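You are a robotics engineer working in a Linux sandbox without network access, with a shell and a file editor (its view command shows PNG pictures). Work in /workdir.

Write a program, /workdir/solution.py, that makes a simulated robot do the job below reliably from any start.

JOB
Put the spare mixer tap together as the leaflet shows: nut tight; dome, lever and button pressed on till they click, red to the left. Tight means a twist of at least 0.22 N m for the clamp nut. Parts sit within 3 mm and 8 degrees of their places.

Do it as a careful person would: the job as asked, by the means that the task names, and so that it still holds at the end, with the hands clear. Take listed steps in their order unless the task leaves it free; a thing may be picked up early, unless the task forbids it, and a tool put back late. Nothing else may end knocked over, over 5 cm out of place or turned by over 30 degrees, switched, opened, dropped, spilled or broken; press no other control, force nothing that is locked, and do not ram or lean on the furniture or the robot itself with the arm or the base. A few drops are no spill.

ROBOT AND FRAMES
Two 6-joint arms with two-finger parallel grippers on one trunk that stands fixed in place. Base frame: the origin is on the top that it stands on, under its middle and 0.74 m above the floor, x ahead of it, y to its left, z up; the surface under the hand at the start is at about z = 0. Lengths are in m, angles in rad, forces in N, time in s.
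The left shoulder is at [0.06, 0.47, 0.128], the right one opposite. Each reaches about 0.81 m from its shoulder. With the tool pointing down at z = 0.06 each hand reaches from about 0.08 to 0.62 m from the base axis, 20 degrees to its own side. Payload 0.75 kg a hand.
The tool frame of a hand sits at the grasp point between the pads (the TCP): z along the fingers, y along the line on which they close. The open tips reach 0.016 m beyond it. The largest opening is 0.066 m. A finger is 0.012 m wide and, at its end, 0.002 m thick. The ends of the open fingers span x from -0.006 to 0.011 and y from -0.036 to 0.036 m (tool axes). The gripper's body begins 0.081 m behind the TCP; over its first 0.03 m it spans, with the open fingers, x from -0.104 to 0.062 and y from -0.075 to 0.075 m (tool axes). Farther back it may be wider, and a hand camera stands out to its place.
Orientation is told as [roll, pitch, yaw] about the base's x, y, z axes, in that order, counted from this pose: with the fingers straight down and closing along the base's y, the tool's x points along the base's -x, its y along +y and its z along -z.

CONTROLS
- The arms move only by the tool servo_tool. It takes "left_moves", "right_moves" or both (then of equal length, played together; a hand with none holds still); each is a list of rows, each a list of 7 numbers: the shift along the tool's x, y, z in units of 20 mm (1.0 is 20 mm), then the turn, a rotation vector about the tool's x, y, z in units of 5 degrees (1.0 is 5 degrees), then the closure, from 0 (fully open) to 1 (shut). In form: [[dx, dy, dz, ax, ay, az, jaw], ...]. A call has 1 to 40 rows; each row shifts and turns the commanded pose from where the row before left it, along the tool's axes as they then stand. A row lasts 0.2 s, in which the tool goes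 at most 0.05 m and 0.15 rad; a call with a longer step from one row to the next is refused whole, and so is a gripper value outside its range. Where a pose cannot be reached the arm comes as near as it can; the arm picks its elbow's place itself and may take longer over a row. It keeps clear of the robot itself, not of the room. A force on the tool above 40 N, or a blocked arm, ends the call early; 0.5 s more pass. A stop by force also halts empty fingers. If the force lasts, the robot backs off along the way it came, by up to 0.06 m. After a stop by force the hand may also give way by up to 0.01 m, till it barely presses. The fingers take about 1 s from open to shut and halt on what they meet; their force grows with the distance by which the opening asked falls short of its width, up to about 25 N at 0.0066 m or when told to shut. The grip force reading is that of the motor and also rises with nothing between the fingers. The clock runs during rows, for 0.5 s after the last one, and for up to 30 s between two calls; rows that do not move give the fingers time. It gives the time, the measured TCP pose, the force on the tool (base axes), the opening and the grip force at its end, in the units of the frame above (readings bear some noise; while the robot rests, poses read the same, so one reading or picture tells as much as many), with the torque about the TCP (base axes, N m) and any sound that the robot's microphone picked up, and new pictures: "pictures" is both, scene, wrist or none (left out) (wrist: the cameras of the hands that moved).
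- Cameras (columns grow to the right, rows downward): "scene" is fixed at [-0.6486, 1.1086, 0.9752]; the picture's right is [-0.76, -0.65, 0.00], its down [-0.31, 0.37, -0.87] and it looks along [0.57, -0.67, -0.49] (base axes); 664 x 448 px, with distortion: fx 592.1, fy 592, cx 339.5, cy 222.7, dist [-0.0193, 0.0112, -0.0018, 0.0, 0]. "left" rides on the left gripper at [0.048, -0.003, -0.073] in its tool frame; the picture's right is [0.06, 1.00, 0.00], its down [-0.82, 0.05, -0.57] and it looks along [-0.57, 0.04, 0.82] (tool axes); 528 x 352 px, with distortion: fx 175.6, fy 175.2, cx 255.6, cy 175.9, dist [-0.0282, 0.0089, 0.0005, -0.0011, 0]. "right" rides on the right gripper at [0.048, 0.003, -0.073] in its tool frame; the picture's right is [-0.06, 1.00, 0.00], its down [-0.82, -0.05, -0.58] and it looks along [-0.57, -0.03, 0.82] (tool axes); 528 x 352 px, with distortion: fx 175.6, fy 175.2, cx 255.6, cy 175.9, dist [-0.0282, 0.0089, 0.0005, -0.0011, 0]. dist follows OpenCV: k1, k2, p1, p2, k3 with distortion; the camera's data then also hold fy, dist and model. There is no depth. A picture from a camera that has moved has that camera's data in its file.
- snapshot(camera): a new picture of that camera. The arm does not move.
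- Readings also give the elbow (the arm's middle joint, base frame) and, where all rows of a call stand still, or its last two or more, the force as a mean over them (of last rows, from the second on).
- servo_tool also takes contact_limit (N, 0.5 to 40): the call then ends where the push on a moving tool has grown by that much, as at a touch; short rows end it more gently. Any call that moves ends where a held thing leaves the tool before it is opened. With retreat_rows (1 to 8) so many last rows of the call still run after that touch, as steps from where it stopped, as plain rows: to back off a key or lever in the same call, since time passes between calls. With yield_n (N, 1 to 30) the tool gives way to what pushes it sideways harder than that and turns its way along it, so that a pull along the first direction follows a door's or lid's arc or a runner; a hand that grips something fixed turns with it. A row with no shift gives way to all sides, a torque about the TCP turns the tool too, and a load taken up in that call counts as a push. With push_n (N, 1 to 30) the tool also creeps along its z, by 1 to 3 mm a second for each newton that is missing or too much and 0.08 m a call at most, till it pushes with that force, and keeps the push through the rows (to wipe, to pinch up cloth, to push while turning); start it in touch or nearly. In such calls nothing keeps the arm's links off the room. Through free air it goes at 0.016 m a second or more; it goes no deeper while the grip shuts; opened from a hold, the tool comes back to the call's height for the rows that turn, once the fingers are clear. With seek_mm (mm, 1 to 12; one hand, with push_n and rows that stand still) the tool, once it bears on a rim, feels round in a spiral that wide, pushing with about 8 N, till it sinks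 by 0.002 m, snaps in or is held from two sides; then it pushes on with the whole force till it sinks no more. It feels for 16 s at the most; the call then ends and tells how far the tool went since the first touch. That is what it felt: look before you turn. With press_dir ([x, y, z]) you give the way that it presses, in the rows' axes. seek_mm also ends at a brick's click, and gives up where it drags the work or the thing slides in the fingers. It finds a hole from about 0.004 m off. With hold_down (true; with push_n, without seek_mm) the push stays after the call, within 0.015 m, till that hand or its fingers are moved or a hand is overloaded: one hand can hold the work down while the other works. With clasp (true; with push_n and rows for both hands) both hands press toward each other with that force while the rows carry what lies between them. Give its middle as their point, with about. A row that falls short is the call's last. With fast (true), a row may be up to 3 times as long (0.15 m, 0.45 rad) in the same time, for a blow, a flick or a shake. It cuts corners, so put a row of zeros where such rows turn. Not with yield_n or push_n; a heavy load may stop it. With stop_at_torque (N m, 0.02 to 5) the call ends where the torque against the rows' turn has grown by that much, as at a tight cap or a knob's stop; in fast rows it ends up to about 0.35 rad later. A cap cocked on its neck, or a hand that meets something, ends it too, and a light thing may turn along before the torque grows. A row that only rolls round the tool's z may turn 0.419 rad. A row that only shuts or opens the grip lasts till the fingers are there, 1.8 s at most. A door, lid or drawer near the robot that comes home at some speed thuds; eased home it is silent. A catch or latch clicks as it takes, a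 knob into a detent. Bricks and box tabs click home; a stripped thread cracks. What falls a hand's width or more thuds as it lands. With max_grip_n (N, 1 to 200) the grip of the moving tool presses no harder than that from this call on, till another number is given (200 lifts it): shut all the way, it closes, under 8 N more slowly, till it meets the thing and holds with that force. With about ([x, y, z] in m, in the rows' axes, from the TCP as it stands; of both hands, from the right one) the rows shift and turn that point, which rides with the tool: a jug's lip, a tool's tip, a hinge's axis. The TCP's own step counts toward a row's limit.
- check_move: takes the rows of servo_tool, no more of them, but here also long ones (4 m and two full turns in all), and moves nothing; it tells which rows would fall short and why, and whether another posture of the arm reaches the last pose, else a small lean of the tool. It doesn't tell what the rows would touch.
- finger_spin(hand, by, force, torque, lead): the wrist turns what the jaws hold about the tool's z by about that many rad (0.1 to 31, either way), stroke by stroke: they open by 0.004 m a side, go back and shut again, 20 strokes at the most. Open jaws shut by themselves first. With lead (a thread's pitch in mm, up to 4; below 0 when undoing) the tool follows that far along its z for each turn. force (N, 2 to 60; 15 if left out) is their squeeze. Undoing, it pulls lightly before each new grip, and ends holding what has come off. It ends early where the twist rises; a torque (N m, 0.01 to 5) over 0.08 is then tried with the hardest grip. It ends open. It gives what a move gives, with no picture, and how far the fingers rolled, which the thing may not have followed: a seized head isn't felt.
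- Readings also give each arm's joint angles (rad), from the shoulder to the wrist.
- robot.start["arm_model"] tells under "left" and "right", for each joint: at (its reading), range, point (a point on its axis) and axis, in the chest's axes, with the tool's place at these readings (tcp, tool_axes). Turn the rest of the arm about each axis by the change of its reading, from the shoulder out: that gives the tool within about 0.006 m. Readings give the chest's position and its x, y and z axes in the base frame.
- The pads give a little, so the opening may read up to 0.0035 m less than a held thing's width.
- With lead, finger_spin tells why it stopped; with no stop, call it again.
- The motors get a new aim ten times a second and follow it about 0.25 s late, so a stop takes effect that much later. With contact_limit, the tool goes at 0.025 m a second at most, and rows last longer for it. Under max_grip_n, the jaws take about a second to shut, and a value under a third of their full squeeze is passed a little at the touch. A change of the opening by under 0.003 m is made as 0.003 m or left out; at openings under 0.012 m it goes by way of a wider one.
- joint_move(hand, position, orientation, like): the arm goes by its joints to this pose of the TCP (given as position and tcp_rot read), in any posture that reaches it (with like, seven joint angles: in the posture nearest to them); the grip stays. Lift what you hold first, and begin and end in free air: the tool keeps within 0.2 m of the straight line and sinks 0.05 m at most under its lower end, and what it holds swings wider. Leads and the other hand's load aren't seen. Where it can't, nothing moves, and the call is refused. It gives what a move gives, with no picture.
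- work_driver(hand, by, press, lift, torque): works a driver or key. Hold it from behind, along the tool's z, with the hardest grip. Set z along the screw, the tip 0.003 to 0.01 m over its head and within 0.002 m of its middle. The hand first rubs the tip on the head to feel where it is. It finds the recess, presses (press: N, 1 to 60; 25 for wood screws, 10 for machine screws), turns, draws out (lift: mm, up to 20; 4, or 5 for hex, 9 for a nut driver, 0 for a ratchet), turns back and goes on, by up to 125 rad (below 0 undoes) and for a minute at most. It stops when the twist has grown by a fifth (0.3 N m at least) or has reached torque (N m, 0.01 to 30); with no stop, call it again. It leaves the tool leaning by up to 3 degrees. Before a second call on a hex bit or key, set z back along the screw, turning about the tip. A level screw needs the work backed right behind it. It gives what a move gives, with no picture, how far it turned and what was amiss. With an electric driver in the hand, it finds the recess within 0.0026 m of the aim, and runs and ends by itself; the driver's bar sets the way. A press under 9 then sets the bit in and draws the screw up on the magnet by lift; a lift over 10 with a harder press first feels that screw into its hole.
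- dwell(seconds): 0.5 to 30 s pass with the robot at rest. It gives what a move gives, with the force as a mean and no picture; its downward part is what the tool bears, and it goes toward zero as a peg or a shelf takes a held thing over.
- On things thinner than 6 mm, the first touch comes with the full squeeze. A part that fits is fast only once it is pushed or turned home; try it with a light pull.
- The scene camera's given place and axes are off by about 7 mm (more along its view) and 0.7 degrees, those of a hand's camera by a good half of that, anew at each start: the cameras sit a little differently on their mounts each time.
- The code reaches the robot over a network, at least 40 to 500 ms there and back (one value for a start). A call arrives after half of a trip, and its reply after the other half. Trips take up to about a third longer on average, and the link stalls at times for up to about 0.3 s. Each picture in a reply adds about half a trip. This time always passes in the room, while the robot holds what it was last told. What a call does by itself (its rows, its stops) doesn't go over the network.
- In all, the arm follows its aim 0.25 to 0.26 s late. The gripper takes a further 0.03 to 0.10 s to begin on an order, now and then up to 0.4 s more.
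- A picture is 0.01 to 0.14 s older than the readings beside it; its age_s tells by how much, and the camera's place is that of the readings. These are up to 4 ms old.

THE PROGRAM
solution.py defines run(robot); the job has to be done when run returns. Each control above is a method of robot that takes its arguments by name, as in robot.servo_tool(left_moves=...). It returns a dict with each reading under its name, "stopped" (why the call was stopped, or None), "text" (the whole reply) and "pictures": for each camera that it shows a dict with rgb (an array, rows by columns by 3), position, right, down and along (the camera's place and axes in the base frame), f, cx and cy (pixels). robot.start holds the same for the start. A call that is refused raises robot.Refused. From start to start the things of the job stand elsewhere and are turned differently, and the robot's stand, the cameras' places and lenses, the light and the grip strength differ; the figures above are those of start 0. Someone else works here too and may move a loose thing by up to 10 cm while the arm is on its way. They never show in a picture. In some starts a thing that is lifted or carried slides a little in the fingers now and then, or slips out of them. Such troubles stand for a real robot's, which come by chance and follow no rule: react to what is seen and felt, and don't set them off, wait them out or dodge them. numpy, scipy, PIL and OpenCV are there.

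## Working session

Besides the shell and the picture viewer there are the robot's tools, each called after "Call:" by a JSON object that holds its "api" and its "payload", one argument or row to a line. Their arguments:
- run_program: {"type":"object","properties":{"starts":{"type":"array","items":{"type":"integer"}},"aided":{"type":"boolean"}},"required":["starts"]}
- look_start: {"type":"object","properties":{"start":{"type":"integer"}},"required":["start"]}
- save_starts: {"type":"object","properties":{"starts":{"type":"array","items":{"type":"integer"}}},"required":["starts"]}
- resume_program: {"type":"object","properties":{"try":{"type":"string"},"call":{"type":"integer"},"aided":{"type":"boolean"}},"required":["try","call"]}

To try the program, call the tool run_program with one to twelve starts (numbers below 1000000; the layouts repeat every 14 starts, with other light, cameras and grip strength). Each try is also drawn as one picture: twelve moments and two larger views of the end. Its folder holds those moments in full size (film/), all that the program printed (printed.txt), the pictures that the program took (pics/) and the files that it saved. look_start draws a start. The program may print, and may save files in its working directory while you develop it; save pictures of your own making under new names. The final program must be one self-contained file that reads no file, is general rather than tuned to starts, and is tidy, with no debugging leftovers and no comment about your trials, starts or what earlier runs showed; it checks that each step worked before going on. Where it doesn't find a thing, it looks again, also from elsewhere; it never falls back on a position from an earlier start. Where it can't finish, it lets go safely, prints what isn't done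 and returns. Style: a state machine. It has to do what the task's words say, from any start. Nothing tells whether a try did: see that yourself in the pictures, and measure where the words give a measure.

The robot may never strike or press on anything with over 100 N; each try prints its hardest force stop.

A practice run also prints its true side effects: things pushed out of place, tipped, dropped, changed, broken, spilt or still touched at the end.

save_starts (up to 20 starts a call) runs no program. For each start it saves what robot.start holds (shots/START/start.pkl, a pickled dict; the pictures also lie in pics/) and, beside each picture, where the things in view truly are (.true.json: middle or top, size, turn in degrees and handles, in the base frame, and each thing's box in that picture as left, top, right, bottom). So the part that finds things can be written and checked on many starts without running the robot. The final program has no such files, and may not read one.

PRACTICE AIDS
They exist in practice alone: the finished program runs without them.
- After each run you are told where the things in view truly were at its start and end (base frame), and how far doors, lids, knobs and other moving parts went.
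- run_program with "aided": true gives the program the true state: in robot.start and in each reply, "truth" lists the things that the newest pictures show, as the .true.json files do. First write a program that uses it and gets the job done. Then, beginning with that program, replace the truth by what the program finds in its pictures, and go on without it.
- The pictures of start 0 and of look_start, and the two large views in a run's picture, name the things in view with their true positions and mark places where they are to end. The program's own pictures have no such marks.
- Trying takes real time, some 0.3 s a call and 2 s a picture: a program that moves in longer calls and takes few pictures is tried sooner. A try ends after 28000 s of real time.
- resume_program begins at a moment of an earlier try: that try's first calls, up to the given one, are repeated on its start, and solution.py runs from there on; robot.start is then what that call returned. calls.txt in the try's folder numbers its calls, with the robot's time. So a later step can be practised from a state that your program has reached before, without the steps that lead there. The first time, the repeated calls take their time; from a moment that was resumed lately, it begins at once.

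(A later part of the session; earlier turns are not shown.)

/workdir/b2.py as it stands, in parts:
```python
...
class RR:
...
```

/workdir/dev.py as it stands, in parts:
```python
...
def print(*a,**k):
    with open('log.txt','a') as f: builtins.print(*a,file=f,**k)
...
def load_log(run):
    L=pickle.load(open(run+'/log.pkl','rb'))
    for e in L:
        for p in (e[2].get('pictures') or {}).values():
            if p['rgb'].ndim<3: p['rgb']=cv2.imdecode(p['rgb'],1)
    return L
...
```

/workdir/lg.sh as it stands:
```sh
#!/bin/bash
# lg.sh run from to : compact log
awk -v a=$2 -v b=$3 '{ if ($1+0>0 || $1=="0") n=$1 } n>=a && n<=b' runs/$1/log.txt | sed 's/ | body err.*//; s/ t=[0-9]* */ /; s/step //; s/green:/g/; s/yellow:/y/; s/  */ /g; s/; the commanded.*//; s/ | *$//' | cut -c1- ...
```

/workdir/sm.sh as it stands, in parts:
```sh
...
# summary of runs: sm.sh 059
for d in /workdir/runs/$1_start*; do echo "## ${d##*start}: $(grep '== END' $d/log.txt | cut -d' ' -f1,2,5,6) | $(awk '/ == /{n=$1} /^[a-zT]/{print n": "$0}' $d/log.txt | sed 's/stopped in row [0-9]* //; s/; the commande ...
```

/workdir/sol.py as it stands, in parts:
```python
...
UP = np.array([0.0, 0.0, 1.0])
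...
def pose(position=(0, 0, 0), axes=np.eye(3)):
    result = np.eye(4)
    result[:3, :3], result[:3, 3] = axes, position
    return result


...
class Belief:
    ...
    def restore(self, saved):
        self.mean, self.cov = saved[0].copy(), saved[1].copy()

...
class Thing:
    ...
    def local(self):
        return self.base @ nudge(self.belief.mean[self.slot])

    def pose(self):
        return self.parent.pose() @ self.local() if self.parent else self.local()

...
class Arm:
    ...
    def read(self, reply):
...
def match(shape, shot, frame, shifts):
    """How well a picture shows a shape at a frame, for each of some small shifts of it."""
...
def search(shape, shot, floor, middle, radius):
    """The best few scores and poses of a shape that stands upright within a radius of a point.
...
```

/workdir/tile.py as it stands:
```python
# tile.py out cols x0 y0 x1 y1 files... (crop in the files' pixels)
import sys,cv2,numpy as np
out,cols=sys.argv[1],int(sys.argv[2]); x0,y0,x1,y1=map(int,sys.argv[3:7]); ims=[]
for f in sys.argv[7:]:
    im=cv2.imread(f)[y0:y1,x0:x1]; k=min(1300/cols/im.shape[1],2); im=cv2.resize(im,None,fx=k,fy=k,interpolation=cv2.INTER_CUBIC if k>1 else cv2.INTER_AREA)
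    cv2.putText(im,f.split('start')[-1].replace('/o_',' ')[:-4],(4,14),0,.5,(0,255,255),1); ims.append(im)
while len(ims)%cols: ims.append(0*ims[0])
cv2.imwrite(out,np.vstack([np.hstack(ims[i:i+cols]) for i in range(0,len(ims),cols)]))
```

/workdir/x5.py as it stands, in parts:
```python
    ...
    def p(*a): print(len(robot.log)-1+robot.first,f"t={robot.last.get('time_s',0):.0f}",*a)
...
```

```bash
cd /workdir && cat > seal.sh <<'E'
for d in runs/$1_start*; do echo -n "${d##*start}: "; awk '/== base seal SET/{f=1} /== base seal FASTEN/{if(f)exit} f' $d/log.txt | grep -B1 -A4 -m1 'grip' | grep -v grip | sed 's/ | body err.*//; s/ t=[0-9]* */ /; s/  */ /g; s/green:[0-9.]* //; s/yellow:[0-9.]* //; s/step //; s/ op.*//; s/| seal err.* true//' | tr '\n' ' ' | cut -c1-200; echo; done
E
bash seal.sh 060; ./lg.sh 060_start23 38 70 120
```

```text
14: 37 z109.1 e[0.2 0.4 0.2] lead 2.3 41 look l body:0.87 seal:1.0 ON [ -0. -0.4 105.2] y152.8 t2.5  z103 tilt2 

15: 35 z108.0 e[-0.3 0.2 -1.2] lead 5.0 39 look l body:0.78 seal:0.84 ON [ 0.7 -0.2 107.1] y-138.2 t0.5  z106 tilt1 

16: 35 z108.7 e[0.5 -0.3 -0.4] lead 2.1 39 look l body:0.8 seal:0.79 ON [ 0.5 -0.2 102.2] y-67.4 t22.8  z88 tilt23 

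18: 36 z108.7 e[-0.6 -0.2 -0.5] lead 0.5 40 look l body:0.87 seal:0.92 ON [ -0.5 0.3 105.7] y-21.2 t0.4  z106 tilt0 

19: 54 z109.6 e[-0.5 -0.5 0.5] lead 6.0 58 look l body:0.76 seal:0.72 ON [ 0. 0.2 102.5] y-12.7 t9.8  z95 tilt11 

20: 35 z108.2 e[0.4 0.5 -1.1] lead -4.3 39 look l body:0.79 seal:0.84 ON [ 0.1 -0.3 105.2] y-122.1 t2.5  z104 tilt2 

21: 38 z108.1 e[0.0 -0.1 -1.3] lead -1.5 42 look l body:0.88 seal:0.9 ON [ -0.6 -0.2 105.9] y66.7 t2.4  z104 tilt2 

22: 37 z107.7 e[-0.1 0.6 -1.5] lead -5.0 41 look l body:0.85 seal:0.82 ON [ 0.5 0.5 106.9] y-30.2 t0.4  z106 tilt1 

23: 36 z110.5 e[0.3 -0.0 1.4] lead 2.1 40 look l body:0.75 seal:0.85 ON [ 0.3 0.7 104.1] y32.2 t23.1  z89 tilt23 

24: 36 z108.5 e[-0.1 -0.0 -0.7] lead -3.5 40 look l body:0.82 seal:0.9 ON [ 0.2 0.5 103.9] y-108.6 t3.9  z102 tilt3 

25: 57 z109.1 e[-0.1 -0.5 -0.7] lead 6.6 61 look l body:0.78 seal:0.85 ON [ -0.9 0.6 103.3] y-72.9 t23.2  z88 tilt23 

27: 37 z108.3 e[0.0 -0.6 -0.9] lead 1.2 41 look l body:0.74 seal:0.27 ON [ 0. 0. 107.] y-145.0 t0.0  z85 tilt28 41 ON TAP? 1.08 [ 0.05 2.24 103.38] 

40 look l g1.0 y0.9 body:0.75 seal:0.85 ON [ 0.3 0.7 104.1] y32.2 t23.1 | seal err [ 0.7 5.1 15.1] y89 true z89 tilt23
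40 == base seal FASTEN
42 look l y0.92 body:0.86 seal:0.84 ON [ 0.8 0.3 103.5] y32.2 t23.4 | seal err [ 1.1 4.4 14.5] y90 true z89 tilt23
44 look l y0.91 body:0.78 seal:0.88 ON [ 0.7 0.2 103.5] y32.2 t23.5 | seal err [ 0.9 4.3 14.6] y90 true z89 tilt23
45 z115.9 e[1.6 -1.4 -1.1] lead -2.0 op 46.0 F[19 4] lean 5 roll 0 
46 z116.0 e[-1.0 0.2 -1.0] lead -3.1 op 46.0 F[-1 -3] lean 5 roll 0 
47 z119.0 e[-0.1 0.2 6.0] lead 2.9 op 46.0 F[-22 -8] lean 5 roll 0 
48 z114.5 e[0.1 0.0 -0.5] lead 2.4 op 46.0 F[2 -0] lean 5 roll 0 
49 z99.4 e[1.1 0.9 -3.1] lead -0.6 op 46.0 F[13 2] lean 5 roll -0 
50 z83.8 e[-0.1 0.3 -3.7] lead -4.2 op 46.0 F[24 3] lean 5 roll 0 
51 z76.9 e[0.8 0.6 5.1] lead 0.9 op 46.0 F[19 4] lean 5 roll 0 
52 z68.9 e[-2.0 0.6 -4.0] lead -3.2 op 46.0 F[-11 -6] lean 5 roll -0 
53 z62.8 e[1.1 -0.0 5.9] lead 2.8 op 46.0 F[-17 -4] lean 6 roll -0 
54 z58.2 e[-0.0 -0.3 -0.6] lead 2.1 op 46.0 F[-8 -3] lean 5 roll 0 
55 z46.8 e[-0.0 -0.8 0.6] lead 2.8 op 46.0 F[-12 -2] lean 5 roll -0 
56 z38.6 e[1.5 -0.2 3.8] lead 6.7 op 46.0 F[14 5] lean 6 roll 0 
57 z38.4 e[1.3 -0.1 3.8] lead 10.5 op 46.0 F[18 8] lean 6 roll -0 
58 z38.5 e[0.9 -0.1 4.0] lead 14.5 op 46.0 F[-5 4] lean 5 roll -0 
59 z38.2 e[0.8 0.1 3.7] lead 18.3 op 45.8 F[-4 6] lean 5 roll 0 
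60 z38.1 e[0.7 0.1 3.9] lead 22.1 op 46.0 F[-1 10] lean 5 roll 0 
61 z38.0 e[0.7 0.0 3.9] lead 26.0 op 46.0 F[2 15] lean 5 roll 0 
62 z38.0 e[0.7 0.0 4.0] lead 30.0 op 46.0 F[9 19] lean 5 roll -0 
63 z37.8 e[0.6 0.2 3.8] lead 33.7 op 46.0 F[-17 12] lean 5 roll 0 
64 z37.7 e[0.7 0.3 3.9] lead 37.6 op 46.0 F[17 25] lean 5 roll 0 
65 z37.4 e[1.1 0.3 3.8] lead 41.2 op 46.0 F[5 24] lean 6 roll -0 
66 z37.4 e[1.2 0.3 4.0] lead 45.1 op 46.0 F[18 29] lean 6 roll -0 
67 == base seal CHECK
70 look l g1.0 y0.92 body:0.82 seal:0.28 ON [ 0. 0. 32.] y32.2 t0.0 | seal err [ 7.8 -71.6 -64.9] y63 true z97 tilt87
70 ON TAP? -0.09 
base seal, check: it is not seen on the tap
70 == base seal RECOVER
```

```bash
cd /workdir && cat > t9.py <<'E'
from b2 import *
for n in (14,15,16,18,19,20,21,22,23,24,25,27):
    d=f'runs/060_start{n}'; lines=open(d+'/log.txt').read().split('\n'); L=load_log(d)
    ck=[int(l.split()[0]) for l in lines if l.endswith('seal FASTEN')][0]; cs=[int(l.split()[0]) for l in lines if l.endswith('seal SET')][0]
    g=[int(l.split()[0]) for l in lines if 'grip (14,)' in l][0]
    job=restore(f'{d}/ck_{ck:03d}.pkl',RR()); h=job.hand; nrm=job.piece.pose()[:3,2]; h.read(L[g-1][2]); T=h.pose()
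    j0=restore(f'{d}/ck_{cs:03d}.pkl',RR()); loc=j0.piece.local()
    h.read(L[g][2]); T2=h.pose()
    print(n,'normal in tool',T[:3,:3].T@nrm*57-(T[:3,:3].T@UP*57),'held at',loc[:3,3],'tool moved on opening',T[:3,:3].T@(T2-T)[:3,3],L[g][2]['left_grip_width'])
E
python3 t9.py; python3 tile.py v/a.png 3 300 80 760 480 runs/060_start23/o_0{34,40,44}.jpg runs/060_start27/o_0{34,41}.jpg runs/060_start16/o_039.jpg 2>&1 | tail -1; ls runs/060_start23/o_03* runs/060_start27/o_03*
```

```text
14 normal in tool [0.53 2.46 0.  ] held at [ 3.39 24.06 13.51] tool moved on opening [-0.23 -0.02  0.01] 0.0139
15 normal in tool [-0.04  0.54  0.01] held at [ 3.39 23.98 15.65] tool moved on opening [-0.   -0.22 -0.01] 0.0139
16 normal in tool [-6.13 21.01  4.88] held at [ 3.38 24.03 14.76] tool moved on opening [0.08 0.48 2.3 ] 0.0138
18 normal in tool [-0.14  0.12 -0.  ] held at [ 3.36 24.13 14.91] tool moved on opening [-0.04 -0.13 -1.59] 0.0139
19 normal in tool [ 6.45 -7.45  1.  ] held at [ 3.44 24.08 13.72] tool moved on opening [-0.4  -0.06  0.24] 0.014
20 normal in tool [-0.46  2.54  0.1 ] held at [ 3.3  24.02 16.24] tool moved on opening [ 0.49 -0.11 -0.11] 0.0139
21 normal in tool [-0.11  2.42  0.1 ] held at [ 3.34 23.83 15.46] tool moved on opening [ 0.61 -0.13  0.9 ] 0.0139
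22 normal in tool [0.66 0.42 0.02] held at [ 3.3  24.   16.01] tool moved on opening [ 0.06 -0.31 -0.21] 0.0139
23 normal in tool [-1.57 22.38  5.05] held at [ 3.44 24.12 16.45] tool moved on opening [-0.39  0.24 -0.12] 0.0138
24 normal in tool [-1.69  3.5   0.09] held at [ 2.71 24.32 15.11] tool moved on opening [-0.31 -2.49 -0.  ] 0.0139
25 normal in tool [ -4.7  -21.29   6.07] held at [ 4.27 24.02 16.79] tool moved on opening [-0.22 -4.5   0.35] 0.0138
27 normal in tool [ -9.4  -23.95   9.01] held at [ 3.62 24.14 13.55] tool moved on opening [-0.01 -4.31  0.1 ] 0.0137
TypeError: 'NoneType' object is not subscriptable
runs/060_start23/o_030.jpg
runs/060_start23/o_032.jpg
runs/060_start23/o_034.jpg
runs/060_start27/o_031.jpg
runs/060_start27/o_033.jpg
runs/060_start27/o_035.jpg
```

```bash
cd /workdir && cat > t10.py <<'E'
from b2 import *
for d in sorted(glob.glob('runs/058_*')+glob.glob('runs/059_*')+glob.glob('runs/060_*')):
    L=pickle.load(open(d+'/log.pkl','rb')); lines=open(d+'/log.txt').read().split('\n')
    for i,e in enumerate(L):
        if 'left the tool' in str(e[2].get('stopped')):
            side='left' if 'left_moves' in e[1] else 'right'; r=e[2]
            st=[l for l in lines if ' == ' in l and int(l.split()[0])<i][-1]
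            g=max(k for k in range(i) if L[k][1].get('max_grip_n')); n=sum(1 for k in range(i) if L[k][1].get('max_grip_n') and L[k][1][('left' if 'left_moves' in L[k][1] else 'right')+'_moves'][-1][6]==1)
            print(d[5:],i,st.split('==')[1],'t',r['time_s'],'since grip %.1f'%(r['time_s']-L[g][2]['time_s']),'grip no',n,r['stopped'][11:17],'of',len(e[1][side+'_moves']),'at',r[side+'_position'],'from',L[g][2][side+'_position'],'op',L[g][2][side+'_grip_width'],L[i-1][2][side+'_grip_width'],r[side+'_grip_width'],r.get('heard'))
E
python3 t10.py
```

```text
058_start0 32  base seal SET t 62.1 since grip 11.8 grip no 1 row 5  of 5 at [0.3293, -0.0258, 0.1448] from [0.2266, 0.1563, 0.0362] op 0.0048 0.0048 0.0 None
058_start5 634  lower bearing ring SET t 1202.5 since grip 17.7 grip no 4 row 6  of 6 at [0.2897, -0.0521, 0.1295] from [0.4319, 0.1875, 0.0283] op 0.0508 0.0508 0.0276 None
059_start5 327  lower bearing ring CARRY t 664.4 since grip 8.3 grip no 8 row 4  of 27 at [0.4252, 0.2038, 0.1409] from [0.4227, 0.2039, 0.0258] op 0.0511 0.0508 0.0175 None
060_start15 176  swivel spout CARRY t 367.2 since grip 12.3 grip no 4 row 26 of 33 at [0.3232, 0.0619, 0.1868] from [0.4332, 0.2856, 0.0542] op 0.0524 0.0524 0.0 thud
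060_start18 196  swivel spout PICK t 382.7 since grip 4.6 grip no 4 row 7  of 8 at [0.3908, 0.2841, 0.1047] from [0.3905, 0.2835, 0.0575] op 0.0524 0.0524 0.0 None
060_start21 85  chrome plinth CARRY t 178.4 since grip 9.8 grip no 2 row 15 of 19 at [0.312, -0.0336, 0.1542] from [0.248, -0.2077, 0.0247] op 0.0533 0.0533 0.0 thud
060_start22 172  swivel spout PICK t 358.3 since grip 4.6 grip no 4 row 6  of 8 at [0.4414, 0.2646, 0.0998] from [0.4405, 0.2645, 0.0549] op 0.0522 0.0522 0.0 None
060_start24 88  chrome plinth CARRY t 158.1 since grip 7.0 grip no 2 row 5  of 20 at [0.2525, -0.223, 0.1566] from [0.251, -0.2283, 0.0256] op 0.0548 0.0548 0.0 None
060_start25 787  index button CARRY t 1440.9 since grip 11.0 grip no 25 row 25 of 34 at [0.3598, 0.0469, 0.1979] from [0.2365, 0.2677, 0.0297] op 0.0223 0.0223 0.0 thud
```

```bash
cd /workdir && cat > t11.py <<'E'
from b2 import *
import collections
R=collections.defaultdict(list)
for d in sum([sorted(glob.glob(f'runs/{a}_start*')) for a in sys.argv[1:]],[]):
    lines=open(d+'/log.txt').read().split('\n')
    for i,l in enumerate(lines):
        m=re.match(r'(\d+) t=\d+ == (.*) PICK$',l)
        if not m: continue
        seg=[]
        for k in lines[i+1:]:
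            if '==' in k and not k.endswith('CARRY'): break
            seg.append(k)
        g=[j for j,k in enumerate(seg) if 'grip (0' in k]
        if not g: continue
        j=g[0]; z=[k for k in seg[:j] if 'step' in k][-1]; tz=[k for k in seg[:j] if 'true z' in k][-1]
        top=float(re.search(r'step z(\S+)',z).group(1))-(float(re.search(r'true z(\S+)',tz).group(1))+float(re.search(r'err \[(.*?)\]',tz).group(1).split()[2]))
        after=[k for k in seg[j:] if 'true z' in k]
        tilt=re.search(r'tilt(\d+)',after[0]).group(1) if after else '-'
        flag='SLIP' if any('left the tool' in k for k in seg) else 'MISS' if any('do not hold' in k for k in seg) else ''
        R[m.group(2)].append('%s:%.1f/%.1f/t%s%s'%(d.split('start')[1],top,float(seg[j].split()[-1]),tilt,flag))
for k,v in R.items(): print(k,' '.join(v))
E
python3 t11.py 060
```

```text
base seal 14:1.2/4.6/t2 15:3.7/4.8/t2 16:3.4/4.7/t4 18:3.8/5.0/t5 19:3.5/4.8/t5 20:4.0/4.8/t2 21:4.3/5.0/t2 22:3.7/4.9/t1 23:5.1/4.7/t4 24:2.7/5.0/t1 25:3.2/5.0/t3 27:2.7/5.0/t5
chrome plinth 14:4.3/53.1/t0 15:4.8/55.0/t0 16:4.1/53.3/t0 18:4.6/53.3/t0 19:4.7/54.8/t0 20:4.2/55.0/t0 21:4.6/53.3/t0SLIP 21:3.3/54.4/t0 22:4.0/54.3/t0 24:4.6/54.8/t0SLIP 24:5.4/54.8/t0 25:4.7/54.0/t1
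lower bearing ring 14:-2.4/52.3/t0 15:-3.2/50.6/t0 16:-1.9/50.7/t0 18:-3.3/52.1/t0 19:-3.1/50.8/t0 20:-2.7/50.6/t0 21:-4.5/52.2/t0 22:-2.6/52.2/t0 24:-0.4/50.5/t0 25:-2.0/51.7/t0
swivel spout 14:33.3/52.3/t0 15:32.4/52.4/t1SLIP 16:32.4/52.3/t0 18:33.2/52.4/t-SLIP 18:32.6/52.4/t0 19:32.6/52.4/t0 20:31.8/52.3/t0 21:31.9/52.3/t0 22:32.3/52.2/t-SLIP 22:31.7/52.2/t0 24:32.8/52.1/t0 25:32.0/52.2/t0
upper bearing ring 14:-3.8/50.6/t0 16:-4.0/52.3/t0 18:-3.3/52.4/t1 19:-2.9/52.0/t0 20:-2.2/52.1/t0 21:-2.2/52.2/t0 22:-1.4/52.2/t0 24:-3.6/52.1/t0 25:-3.8/51.8/t0
cartridge 14:52.4/8.0/t1 16:51.4/8.1/t1 18:51.4/8.1/t0 19:50.5/8.0/t0 20:50.7/8.0/t0 21:50.5/8.0/t1 22:52.0/8.0/t0 24:50.2/8.3/t0 25:51.9/7.9/t0
clamp nut 14:5.8/48.1/t0 16:5.8/48.1/t0 18:5.0/48.4/t0 19:6.0/47.6/t0 20:4.6/48.1/t0 21:5.1/48.2/t0 22:5.1/48.1/t0 24:5.5/48.2/t0 25:5.5/48.1/t0
chrome dome 14:5.4/55.2/t0 16:6.2/55.4/t1 18:4.7/54.6/t0 19:5.5/55.2/t1 20:5.3/55.2/t1 21:4.5/55.4/t0 22:8.1/54.9/t1 24:3.5/54.8/t0 25:5.4/55.4/t0
lever 14:5.2/42.4/t1 16:4.9/42.9/t1 18:3.7/42.8/t0 19:4.0/42.8/t1 20:4.1/42.8/t1 21:5.0/42.6/t0 22:3.7/42.9/t0 22:4.0/42.9/t0 22:5.6/42.9/t0 24:4.7/42.9/t0 25:5.4/42.7/t0
index button 14:30.9/0.0/t-MISS 16:5.0/22.4/t0 18:37.2/0.0/t-MISS 18:104.1/0.0/t-MISS 19:4.5/22.4/t5 20:4.2/22.3/t1 21:4.3/22.2/t3 22:4.5/22.4/t0 24:4.0/22.4/t0 25:3.3/10.4/t-MISS 25:7.8/22.3/t0SLIP
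```

```bash
cd /workdir && ./lg.sh 060_start14 549 572 130; ./lg.sh 060_start25 750 772 130 | grep -v ' z[0-9.]* e\['; python3 tile.py v/a.png 3 300 150 760 550 $(ls runs/060_start14/o_55[3-9].jpg runs/060_start14/o_56*.jpg| head -6)
```

```text
551 look l g0.98 body:0.59 |
551 search [(0.62, 632, 118, -143), (0.58, 569, 170, -152)]
553 look l g0.95 body:0.58 |
553 search [(1.33, 195, 376, -84), (0.69, 663, 117, -134), (0.55, 587, 169, -131)]
553 == index button PICK
555 look l g0.97 button:0.97 | button err [-3.5 2.9 0.2] y0 true z0 tilt0
557 look l g0.95 button:1.0 | button err [-3.4 2.7 0.3] y0 true z0 tilt0
 >> 558 servo_tool ["left hand out of reach, approached as far as the arm can: row 4 (row 4: the arm would meet the robot's body; 
559 look l g0.89 button:0.97 | button err [-3.4 2.6 0.3] y0 true z0 tilt0
 >> 560 servo_tool ["left hand out of reach, approached as far as the arm can: row 1 (row 1: the arm would meet the robot's body; 
560 z31.6 e[1.5 -0.9 16.9] lead 25.9 op 65.9 F[-3 4] lean 10 roll 39 
 >> 561 servo_tool ["left hand out of reach, approached as far as the arm can: row 1 (row 1: the arm would meet the robot's body; 
561 z31.6 e[1.5 -0.9 26.9] lead 51.5 op 65.9 F[-4 4] lean 10 roll 39 
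 >> 562 servo_tool ["left hand out of reach, approached as far as the arm can: row 1 (row 1: the arm would meet the robot's body; 
562 z31.5 e[1.4 -0.8 26.8] lead 74.4 op 65.9 F[-3 4] lean 10 roll 39 
 >> 563 servo_tool ["left hand out of reach, approached as far as the arm can: row 1 (row 1: the arm would meet the robot's body; 
563 z31.4 e[1.3 -0.7 26.7] lead 94.0 op 65.9 F[-3 4] lean 10 roll 39 
 >> 564 servo_tool ["left hand out of reach, approached as far as the arm can: row 1 (row 1: the arm would meet the robot's body; 
564 z31.4 e[1.3 -0.7 26.7] lead 109.8 op 65.9 F[-3 4] lean 10 roll 39 
 >> 565 servo_tool ["left hand out of reach, approached as far as the arm can: row 1 (row 1: the arm would meet the robot's body; 
565 z31.3 e[1.2 -0.8 26.6] lead 121.1 op 65.9 F[-2 4] lean 10 roll 39 
566 look l g0.89 button:0.97 | button err [-3.5 2.5 0.4] y0 true z0 tilt0
567 grip (0, 200) -> 0.0
index button, pick: the fingers do not hold it
567 == index button RECOVER
568 grip (14.0,) -> 14.1
569 == index button FIND
571 look l g0.89 |
571 search [(1.27, 197, 375, -86)]
571 == index button PICK
 >> 572 servo_tool ['left hand out of reach, approached as far as the arm can: row 4 (row 4: joint 5 at its end (1 is at the shoul
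750 look l g1.0 body:0.67 |
750 search [(0.5, 584, 122, -155), (0.38, 648, 62, -136)]
752 look l g0.98 body:0.78 |
752 search [(1.24, 217, 247, -8), (0.47, 682, 60, -139), (0.39, 600, 120, -136)]
752 == index button PICK
754 look l g1.0 body:0.59 button:0.95 | button err [ 3. -1.6 -0. ] y-0 true z4 tilt0
756 look l g1.0 body:0.36 button:0.92 | button err [ 3.1 -1.7 0. ] y-0 true z4 tilt0
758 look l g1.0 button:0.95 | button err [ 3. -1.7 0.1] y-0 true z4 tilt0
763 look l g0.79 button:0.84 | button err [ 3. -1.7 0.1] y-0 true z4 tilt0
764 grip (0, 200) -> 10.4
index button, pick: the fingers do not hold it
764 == index button RECOVER
765 grip (24.4,) -> 24.8
766 == index button FIND
768 look l g0.99 |
768 search [(1.26, 235, 263, -59), (0.3, 714, 63, -135), (0.26, 616, 123, -148)]
768 == index button PICK
771 look l g1.0 button:0.95 | button err [ 3.6 -1.1 0.1] y-1 true z4 tilt0
```

View /workdir/v/a.png

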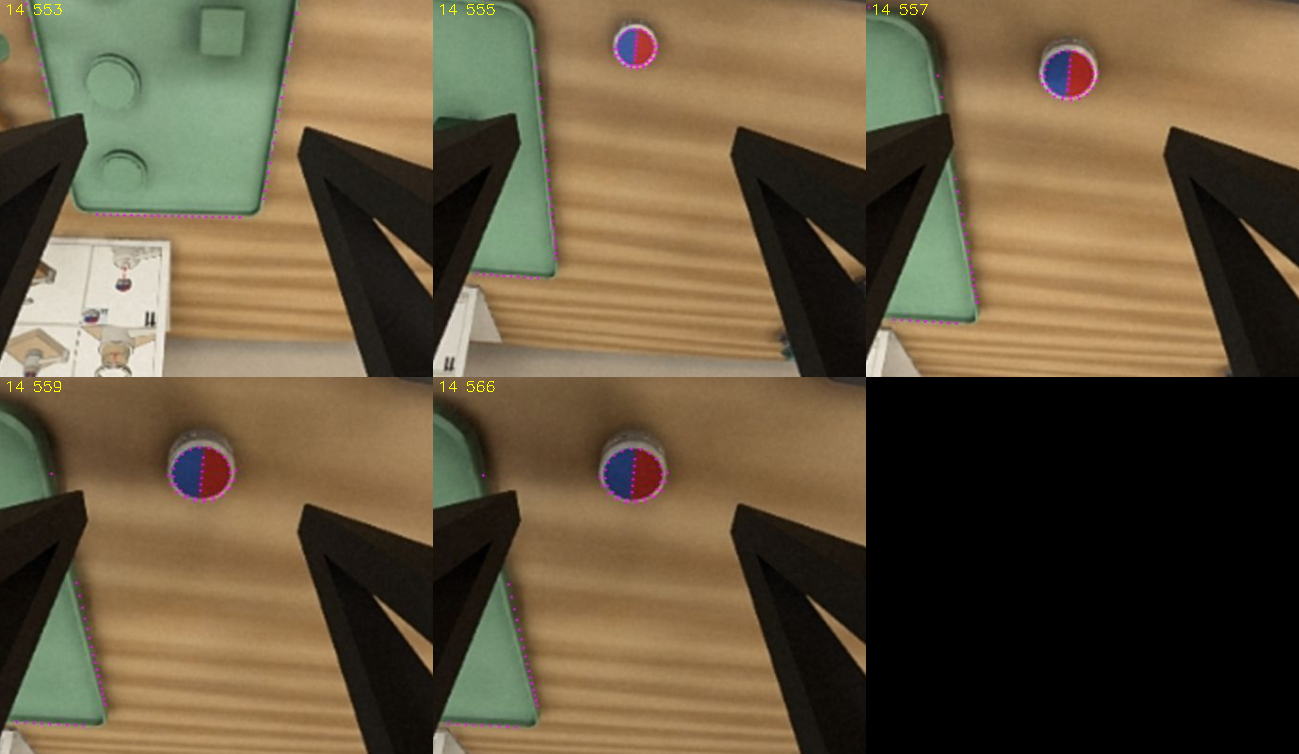

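```bash
cd /workdir && grep -h '>>' runs/060_*/log.txt | sed 's/^ *>> [0-9]* //; s/row [0-9]*/row N/g; s/[0-9.]* N/X N/g; s/[0-9.]* mm/X mm/g' | cut -c1-330 | sort | uniq -c | sort -rn | head -20; grep -l 'out of reach, appr' runs/060_*/log.txt; grep -l check_move *.py | head; grep -h -m2 check_move runs/*/log.txt runs/*/printed.txt 2>/dev/null | head -5 | cut -c1-400; python3 - <<'E'
import pickle
L=pickle.load(open('/workdir/runs/060_start14/log.pkl','rb'))
for i in (558,572): print(L[i][2]['left_joint angles'],L[i][2]['left_position'],[k for k in L[i][2] if 'left_' not in k and 'right_' not in k])
print(L[0][2]['arm_model']['left'])
E
```

```text
     23 servo_tool ['heard: snap']
     18 servo_tool ['stopped in rowX N (right hand): the torque grew by the amount asked; the commanded pose is now the measured one']
      8 servo_tool ["left hand out of reach, approached as far as the arm can: rowX N (rowX N: the arm would meet the robot's body; short by 0.005 m and 0.017 rad)"]
      7 servo_tool ['stopped in rowX N (right hand): the force on the tool passed its limit at X N (the readings are from after the stop); the commanded pose is now the measured one']
      7 servo_tool ['stopped in rowX N (left hand): the force on the tool passed its limit at X N (the readings are from after the stop); the commanded pose is now the measured one']
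      6 servo_tool ['left hand out of reach, approached as far as the arm can: rowX N (rowX N: joint 5 at its end (1 is at the shoulder); short by 0.04 m and 0.122 rad)']
      4 servo_tool ['left hand out of reach, approached as far as the arm can: rowX N (rowX N: joint 5 at its end (1 is at the shoulder); short by 0.041 m and 0.035 rad)']
      4 servo_tool ['left hand out of reach, approached as far as the arm can: rowX N (rowX N: joint 5 at its end (1 is at the shoulder); short by 0.038 m and 0.035 rad)']
      3 servo_tool ['left hand out of reach, approached as far as the arm can: rowX N (rowX N: joint 5 at its end (1 is at the shoulder); short by 0.044 m and 0.122 rad)']
      3 servo_tool ['left hand out of reach, approached as far as the arm can: rowX N (rowX N: joint 5 at its end (1 is at the shoulder); short by 0.042 m and 0.052 rad)']
      3 servo_tool ['left hand out of reach, approached as far as the arm can: rowX N (rowX N: joint 5 at its end (1 is at the shoulder); short by 0.039 m and 0.105 rad)']
      3 servo_tool ['left hand out of reach, approached as far as the arm can: rowX N (rowX N: joint 5 at its end (1 is at the shoulder); short by 0.013 m and 0.035 rad)']
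      3 servo_tool ["left hand out of reach, approached as far as the arm can: rowX N (rowX N: the arm would meet the robot's body; short by 0.006 m and 0.017 rad)"]
      2 servo_tool ['stopped in rowX N (left hand): the held thing left the tool; the commanded pose is now the measured one']
      2 servo_tool ['left hand out of reach, approached as far as the arm can: rowX N (rowX N: joint 6 at its end (1 is at the shoulder); short by 0.006 m and 0.0 rad)']
      2 servo_tool ['left hand out of reach, approached as far as the arm can: rowX N (rowX N: joint 6 at its end (1 is at the shoulder); short by 0.005 m and 0.0 rad)']
      2 servo_tool ['left hand out of reach, approached as far as the arm can: rowX N (rowX N: joint 6 at its end (1 is at the shoulder); short by 0.004 m and 0.0 rad)']
      2 servo_tool ['left hand out of reach, approached as far as the arm can: rowX N (rowX N: joint 5 at its end (1 is at the shoulder); short by 0.046 m and 0.122 rad)']
      2 servo_tool ['left hand out of reach, approached as far as the arm can: rowX N (rowX N: joint 5 at its end (1 is at the shoulder); short by 0.045 m and 0.122 rad)']
      2 servo_tool ['left hand out of reach, approached as far as the arm can: rowX N (rowX N: joint 5 at its end (1 is at the shoulder); short by 0.043 m and 0.122 rad)']
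runs/060_start14/log.txt
runs/060_start18/log.txt
[0.798, -0.559, 0.0, 2.716, -0.178, 0.841, 0.976] [0.1983, 0.366, 0.0522] ['stopped', 'text', 'time_s', 'left hand out of reach, approached as far as the arm can', "left joints allow a turn about the tool's z of", 'chest position', 'chest axes', 'truth', 'pictures']
[1.066, -0.161, 0.0, 1.009, -0.351, 2.19, 0.846] [0.23, 0.2783, 0.4408] ['stopped', 'text', 'time_s', 'left hand out of reach, approached as far as the arm can', "left joints allow a turn about the tool's z of", 'chest position', 'chest axes', 'truth', 'pictures']
{'at': [0.90199, 0.27646, 0.0, 1.20672, -0.00087, 1.6722, 0.89937], 'range': [[-3.05433, 3.05433], [-1.81514, 1.22173], [0.0, 0.0], [0.03491, 3.10669], [-3.05433, 3.05433], [-1.8326, 2.19911], [-3.05433, 3.05433]], 'point': [[0.06, 0.47, -0.048], [0.06, 0.47, 0.0], [0.06, 0.47, 0.0], [0.1463, 0.3608, 0.2724], [0.2699, 0.2045, 0.2899], [0.3316, 0.1264, 0.2986], [0.3308, 0.1275, 0.1939]], 'axis': [[0.0, 0.0, -1.0], [0.7845, 0.6201, 0.0], [0.0, 0.0, 0.0], [0.7845, 0.6201, 0.0], [-0.6177, 0.7815, -0.0874], [0.7845, 0.6202, 0.0008], [0.008, -0.0114, 0.9999]], 'slides': [False, False, False, False, False, False, False], 'tcp': [0.3301, 0.1286, 0.0989], 'tool_axes': [[-1.0, 0.0016, 0.0072], [0.0017, 0.9999, 0.0114], [-0.0072, 0.0114, -0.9999]]}
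```

```bash
cd /workdir && ./lg.sh 060_start25 759 764 130; ./lg.sh 060_start25 340 400 120 | grep -v 'look l.*body:[0-9.]*$'; python3 tile.py v/a.png 3 300 100 760 500 runs/060_start25/o_{758,763,768}.jpg $(ls runs/060_start25/o_3[3-7]*.jpg | tail -6)
```

```text
759 z18.3 e[-0.6 -0.6 -0.1] lead -0.0 op 66.0 F[-1 -1] lean 20 roll -75 
760 z6.8 e[-1.0 -1.6 -1.6] lead -1.5 op 66.0 F[-3 -2] lean 20 roll -75 
761 z6.7 e[-1.5 0.4 -1.7] lead -3.2 op 66.0 F[1 -1] lean 20 roll -75 
762 z7.4 e[0.1 0.7 -1.0] lead -4.2 op 66.0 F[1 -6] lean 20 roll -75 
763 look l g0.79 button:0.84 | button err [ 3. -1.7 0.1] y-0 true z4 tilt0
764 grip (0, 200) -> 10.4
index button, pick: the fingers do not hold it
764 == index button RECOVER
340 grip (66,) -> 66.0
340 == upper bearing ring FASTEN
343 look r g1.0 body:0.52 ring:0.26 ON [ 0. -0. 96.8] y-95.0 t11.5 | ring err [ 4. -2.9 6.7] y87 true z91 tilt16
345 look r g1.0 body:0.58 ring:0.28 ON [ 0. 0. 96.8] y-95.0 t11.5 | ring err [ 4. -3. 6.7] y87 true z91 tilt16
346 z116.0 e[-1.2 0.8 -1.8] lead -1.3 op 45.6 F[13 3] lean 5 roll -0 
347 z121.5 e[-1.3 0.4 3.7] lead 2.3 op 45.6 F[-17 -7] lean 5 roll -0 
348 z115.8 e[1.5 0.2 -2.1] lead 0.3 op 45.6 F[21 6] lean 5 roll -0 
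349 z122.2 e[0.1 -0.4 4.3] lead 4.6 op 45.6 F[-6 -2] lean 5 roll 0 
350 z118.7 e[0.4 -0.4 0.9] lead 5.4 op 45.6 F[16 7] lean 5 roll -0 
351 z109.8 e[-0.2 -2.2 -4.1] lead 1.4 op 45.6 F[19 6] lean 5 roll -0 
352 z103.7 e[-0.2 -2.4 5.9] lead 7.2 op 46.5 F[-17 -5] lean 6 roll 0 
353 z102.7 e[-0.1 -2.3 3.1] lead 10.2 op 46.3 F[-22 -4] lean 5 roll 0 
354 z101.9 e[-0.1 -2.4 3.2] lead 13.4 op 46.2 F[1 6] lean 5 roll 0 
355 z101.8 e[0.0 -2.3 3.9] lead 17.2 op 46.2 F[-14 5] lean 5 roll 0 
356 z101.7 e[0.0 -2.3 3.8] lead 21.0 op 46.1 F[16 19] lean 6 roll 0 
357 z101.5 e[0.1 -2.2 3.9] lead 24.8 op 46.1 F[-9 11] lean 5 roll -0 
358 == upper bearing ring CHECK
361 look r g0.92 y1.0 body:0.61 ring:0.83 ON [ 0.2 0. 101.5] y-95.0 t16.6 | ring err [ 4.3 -3.5 11.4] y84 true z91 tilt1
upper bearing ring, check: it is not down in its place
361 == upper bearing ring RECOVER
362 grip (79.69999999999999,) -> 65.69999999999999
366 look r g0.92 y1.0 body:0.59 ring:0.76 ON [ 0.3 0.1 101.5] y-95.0 t16.6 | ring err [ 4.3 -3.6 11.3] y84 true z91 tilt
366 == upper bearing ring FASTEN
368 look r g1.0 body:0.61 ring:0.97 ON [ 0.6 -0. 101.1] y-95.0 t17.1 | ring err [ 4.5 -3.4 11. ] y84 true z91 tilt17
370 look r g1.0 body:0.6 ring:0.99 ON [ 0.7 -0.1 101. ] y-95.0 t17.3 | ring err [ 4.6 -3.2 10.8] y84 true z91 tilt17
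371 z114.6 e[0.5 1.5 -3.2] lead -1.8 op 45.6 F[25 8] lean 5 roll -0 
372 z115.0 e[-0.5 -1.9 -2.8] lead -4.6 op 45.6 F[25 6] lean 5 roll -0 
373 z121.1 e[-0.4 -0.0 3.3] lead -1.4 op 45.6 F[-15 -7] lean 5 roll -0 
374 z112.8 e[0.5 -1.1 -1.0] lead -2.3 op 45.6 F[10 2] lean 5 roll 0 
375 z109.2 e[0.6 -2.4 8.4] lead 6.0 op 45.9 F[3 2] lean 6 roll -0 
376 z106.1 e[-0.3 -2.3 0.8] lead 6.8 op 46.3 F[-23 -8] lean 5 roll -0 
377 z102.9 e[0.1 -2.2 8.9] lead 15.6 op 46.3 F[-21 -2] lean 6 roll 0 
378 z102.5 e[0.3 -2.2 3.5] lead 19.0 op 46.2 F[-9 5] lean 5 roll 0 
379 z102.1 e[0.4 -2.0 3.6] lead 22.6 op 46.2 F[8 15] lean 5 roll 0 
380 == upper bearing ring CHECK
383 look r g0.92 y1.0 body:0.61 ring:0.86 ON [ 0.2 0. 101.4] y-95.0 t16.2 | ring err [ 4.4 -3.7 11.2] y84 true z91 tilt1
upper bearing ring, check: it is not down in its place
383 == upper bearing ring RECOVER
384 grip (79.69999999999999,) -> 65.69999999999999
388 look r g0.92 y0.96 body:0.59 ring:0.83 ON [ 0.3 0. 101.4] y-95.0 t16.3 | ring err [ 4.3 -3.7 11.2] y84 true z91 tilt
388 == upper bearing ring FASTEN
390 look r g0.95 y1.0 body:0.61 ring:0.96 ON [ 0.2 -0.2 101.3] y-95.0 t16.7 | ring err [ 4.8 -3.5 11.2] y84 true z91 til
392 look r g0.85 y0.93 body:0.62 ring:0.9 ON [ 0.2 -0.3 101.3] y-95.0 t17.0 | ring err [ 4.8 -3.4 11.2] y84 true z91 til
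393 z117.5 e[-0.1 1.6 -0.3] lead -0.3 op 45.6 F[1 -3] lean 10 roll -29 
394 z119.0 e[-1.1 -0.3 1.2] lead 0.9 op 45.6 F[-18 -7] lean 10 roll -29 
395 z119.7 e[1.3 -0.5 1.9] lead 2.8 op 45.6 F[9 2] lean 10 roll -28 
396 z117.9 e[-1.0 -0.3 0.1] lead 2.9 op 45.6 F[-17 -7] lean 10 roll -29 
397 z114.2 e[0.8 -0.8 0.4] lead 3.3 op 45.6 F[-2 -2] lean 10 roll -29 
398 z100.9 e[0.1 -0.3 -1.3] lead 2.0 op 45.6 F[12 3] lean 10 roll -29 
399 z97.2 e[0.1 0.4 8.3] lead 10.2 op 45.6 F[3 6] lean 11 roll -29 
400 z97.4 e[0.1 0.1 4.1] lead 14.3 op 45.6 F[-8 2] lean 10 roll -29 
```

View /workdir/v/a.png

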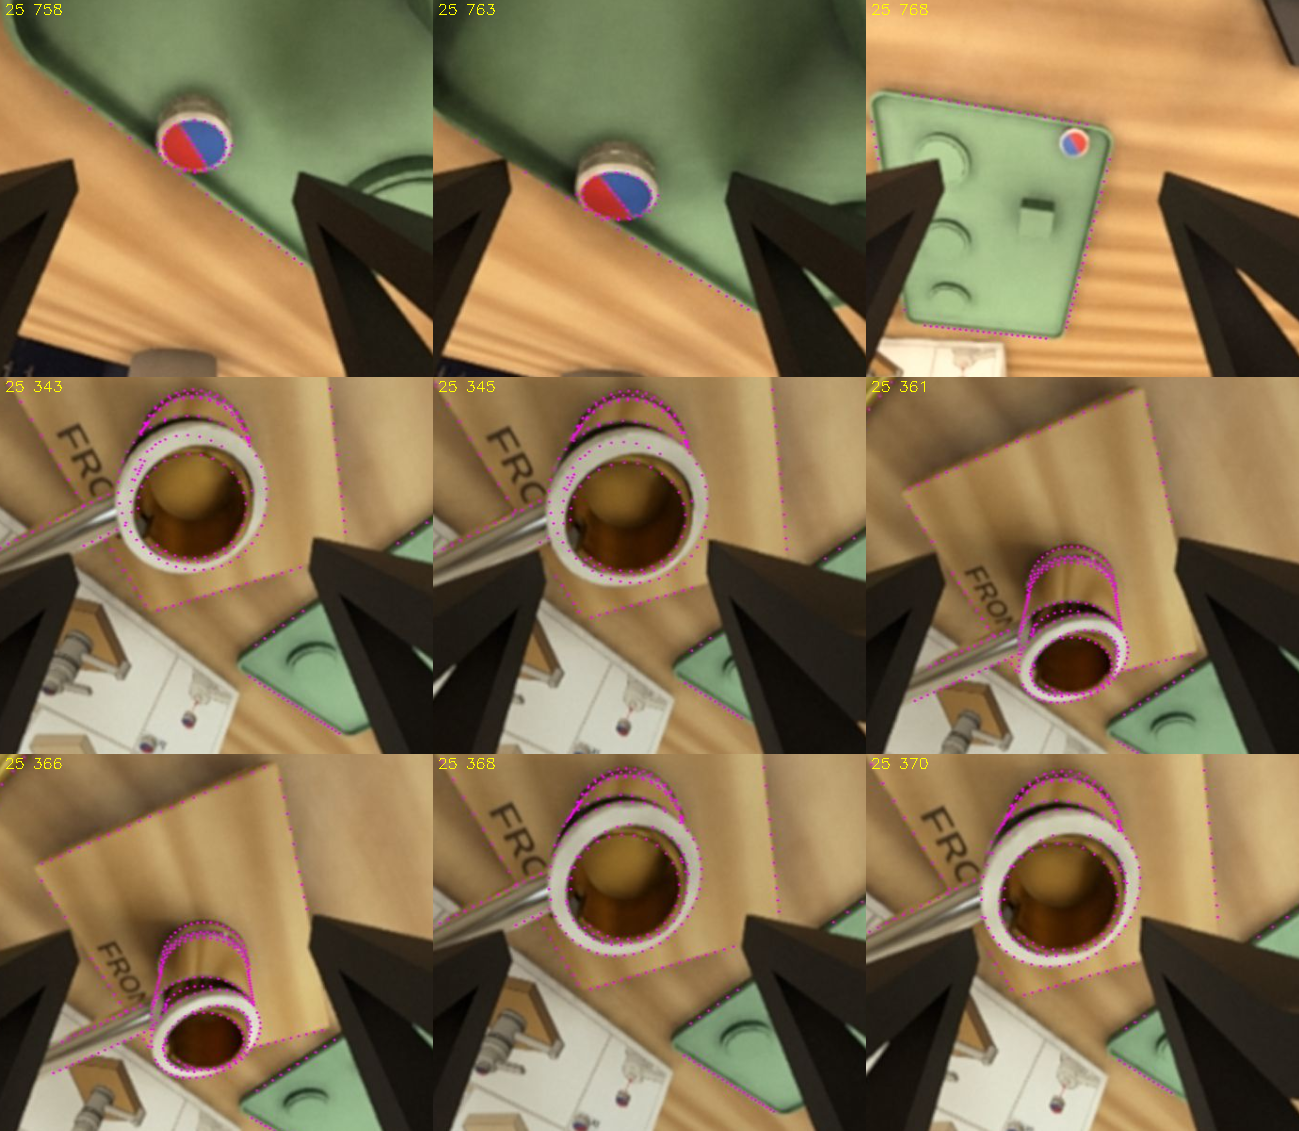

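```bash
cd /workdir && f() { ./lg.sh $1 $2 $3 $4 | sed 's/cartridge/c/g; s/ err .*y\(-*[0-9]*\) true.*/ dy\1/'; }; f 060_start16 262 272 110; f 060_start20 248 292 110; f 060_start22 277 290 110;  f 060_start24 266 280 110
```

```text
262 == upper bearing ring CHECK
265 look r g0.77 y1.0 body:0.68 ring:0.8 ON [ 0. -0.3 91.5] y-62.7 t0.2 | ring dy88
265 == c FIND
267 look r y1.0 body:0.58 |
267 search [(0.89, 418, -294, -158), (0.55, 316, -293, -127)]
267 == c PICK
c, pick: no hand can take it to the tap
267 == c RECOVER
268 grip (80.0,) -> 66.0
269 == c FIND
271 look r y0.98 body:0.54 |
271 search [(0.91, 419, -294, 87)]
271 == c PICK
250 look r y0.98 body:0.66 |
250 search [(0.89, 421, -319, -174)]
250 == c PICK
252 look r y0.87 body:0.58 c:0.79 | c dy-90
254 look r y0.98 body:0.64 c:0.94 | c dy-90
254 key 0.91
257 look r y1.0 c:0.07 | c dy-1
c, pick: the c is not seen where it should be
257 == c RECOVER
258 grip (79.9,) -> 65.9
259 == c FIND
261 look r y1.0 |
261 search [(0.81, 398, -283, 167)]
261 == c PICK
263 look r y1.0 body:0.68 c:0.72 | c dy-105
265 look r y0.95 body:0.59 c:0.8 | c dy-105
265 key 0.23
267 look r y0.93 c:0.8 | c dy-105
267 key -0.83
269 look r y1.0 c:0.69 | c dy-104
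269 key -0.99
c, pick: the c's key is not seen
269 == c RECOVER
270 grip (79.9,) -> 65.9
271 == c FIND
273 look r y1.0 body:0.72 |
273 search [(0.94, 396, -286, -158)]
273 == c PICK
275 look r y1.0 body:0.64 c:0.64 | c dy-74
277 look r y1.0 body:0.67 c:0.83 | c dy-74
277 key 0.12
279 look r y1.0 body:0.74 c:0.75 | c dy-75
279 key -0.95
281 look r y0.97 c:0.83 | c dy-74
281 key -0.85
c, pick: the c's key is not seen
281 == c RECOVER
282 grip (79.9,) -> 65.9
283 == c FIND
285 look r y1.0 body:0.73 |
285 search [(0.95, 395, -285, -170)]
285 == c PICK
287 look r y0.86 body:0.67 c:0.76 | c dy-81
289 look r y1.0 body:0.58 c:0.79 | c dy-82
289 key 0.64
292 look r y1.0 c:0.79 | c dy7
277 look r y1.0 body:0.7 |
277 search [(0.94, 428, -301, -162)]
277 == c PICK
279 look r y1.0 c:0.73 | c dy-83
281 look r y0.85 body:0.66 c:0.89 | c dy-83
281 key 0.27
283 look r y0.97 body:0.58 c:0.7 | c dy-83
283 key -0.94
285 look r y1.0 c:0.9 | c dy-83
285 key -0.87
c, pick: the c's key is not seen
285 == c RECOVER
286 grip (79.9,) -> 65.9
287 == c FIND
289 look r y1.0 body:0.83 |
289 search [(1.02, 430, -301, -87)]
289 == c PICK
266 look r y0.47 body:0.71 |
266 search [(0.92, 433, -297, -162)]
266 == c PICK
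268 look r y0.63 body:0.69 c:0.82 | c dy-82
270 look r y0.55 body:0.67 c:0.91 | c dy-83
270 key 0.01
272 look r y0.83 body:0.82 c:0.87 | c dy-83
272 key -0.86
274 look r y0.5 c:0.88 | c dy-84
274 key -0.73
c, pick: the c's key is not seen
274 == c RECOVER
275 grip (79.69999999999999,) -> 65.69999999999999
276 == c FIND
278 look r y0.55 body:0.88 |
278 search [(0.89, 433, -298, 168)]
278 == c PICK
280 look r y0.6 body:0.63 c:0.77 | c dy-107
```

```bash
cd /workdir && cat > t12.py <<'E'
from b2 import *
ims=[];rows=[]
for n,ks in ((20,(252,254,265,277,289)),(24,(268,270,272,282)),(22,(279,281,293)),(14,()),(16,())):
    L=load_log(f'runs/060_start{n}')
    for k in ks:
        r=L[k][2]; p=r['pictures'].get('right')
        if p is None: continue
        rgb=p['rgb']; b=(rgb[...,2].astype(int)-rgb[...,0]>35); b=cv2.morphologyEx(b.astype(np.uint8),cv2.MORPH_OPEN,np.ones((5,5)))
        c,lab,st,ce=cv2.connectedComponentsWithStats(b); x,y=ce[1+st[1:,4].argmax()].astype(int)
        cr=cv2.getRectSubPix(rgb[...,::-1].copy(),(80,80),(int(x),int(y))); cr=cv2.resize(cr,None,fx=4,fy=4,interpolation=cv2.INTER_CUBIC)
        cv2.putText(cr,f'{n} {k}',(3,16),0,.6,(0,0,255),2); ims.append(cr)
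ims+=[ims[0]*0]*(-len(ims)%4)
cv2.imwrite('v/a.png',np.vstack([np.hstack(ims[i:i+4]) for i in range(0,len(ims),4)]))
E
python3 t12.py
```

```text
Traceback (most recent call last):
  File "/workdir/t12.py", line 9, in <module>
    c,lab,st,ce=cv2.connectedComponentsWithStats(b); x,y=ce[1+st[1:,4].argmax()].astype(int)
                                                              ~~~~~~~~~~~~~~~^^
ValueError: attempt to get argmax of an empty sequence
```

View /workdir/v/a.png

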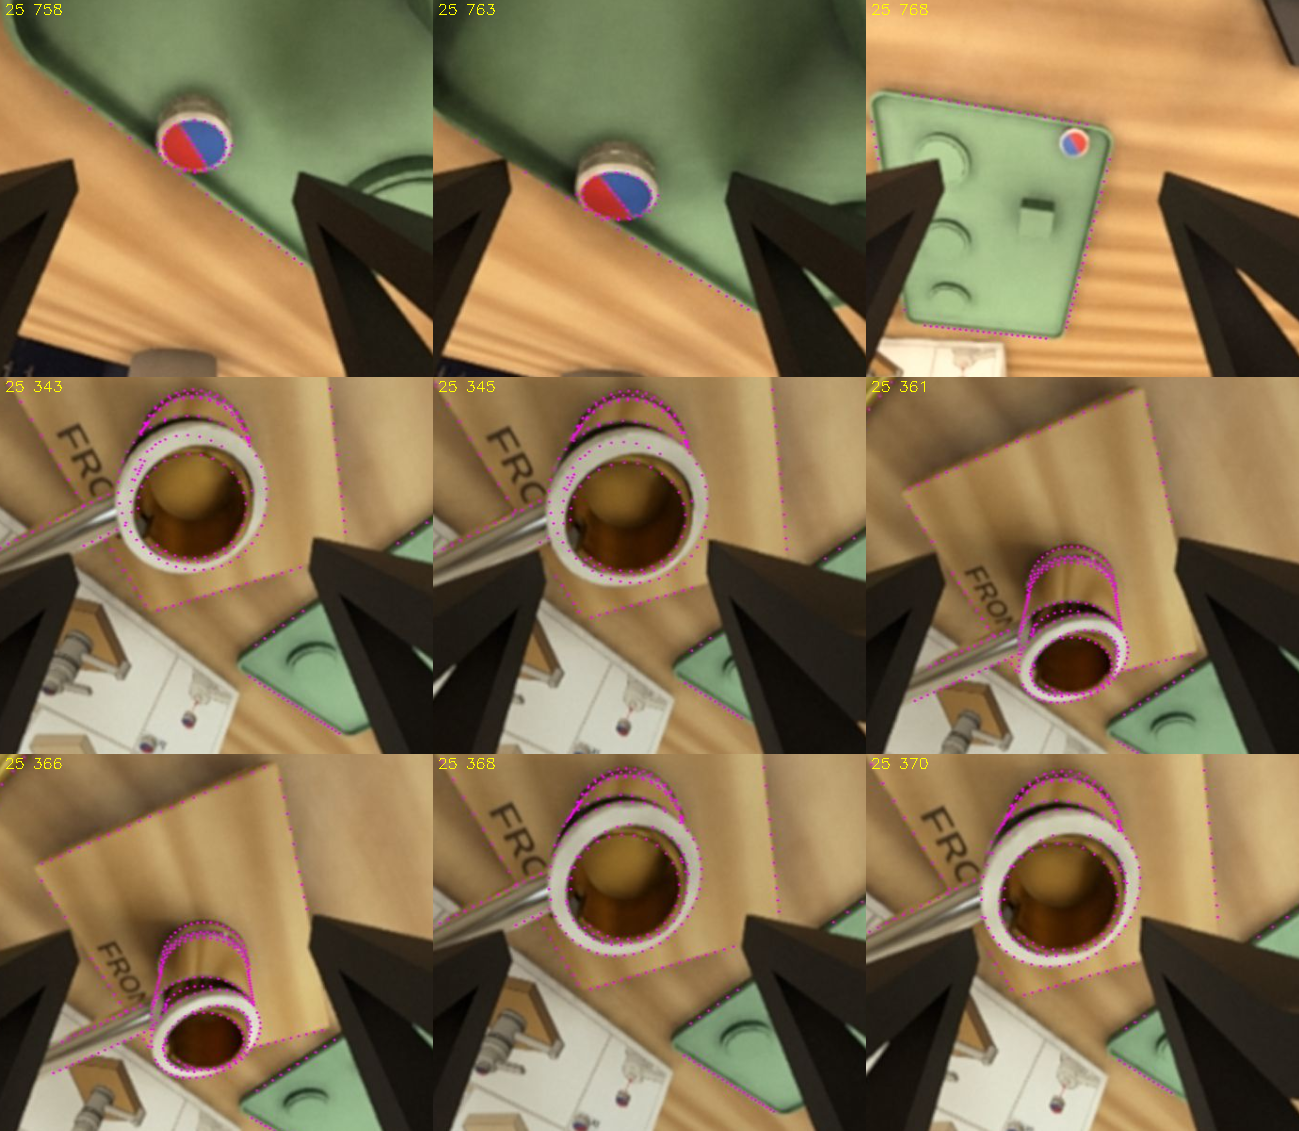

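```bash
cd /workdir && rm -f v/a.png; sed -i 's/b=(rgb\[...,2\].astype(int)-rgb\[...,0\]>35)/b=(rgb[...,2]+5.)>1.25*(rgb[...,0]+5.)/; s/np.ones((5,5))/np.ones((3,3))/; s/(80,80)/(70,70)/' t12.py; python3 t12.py
```

```text
(no output)
```

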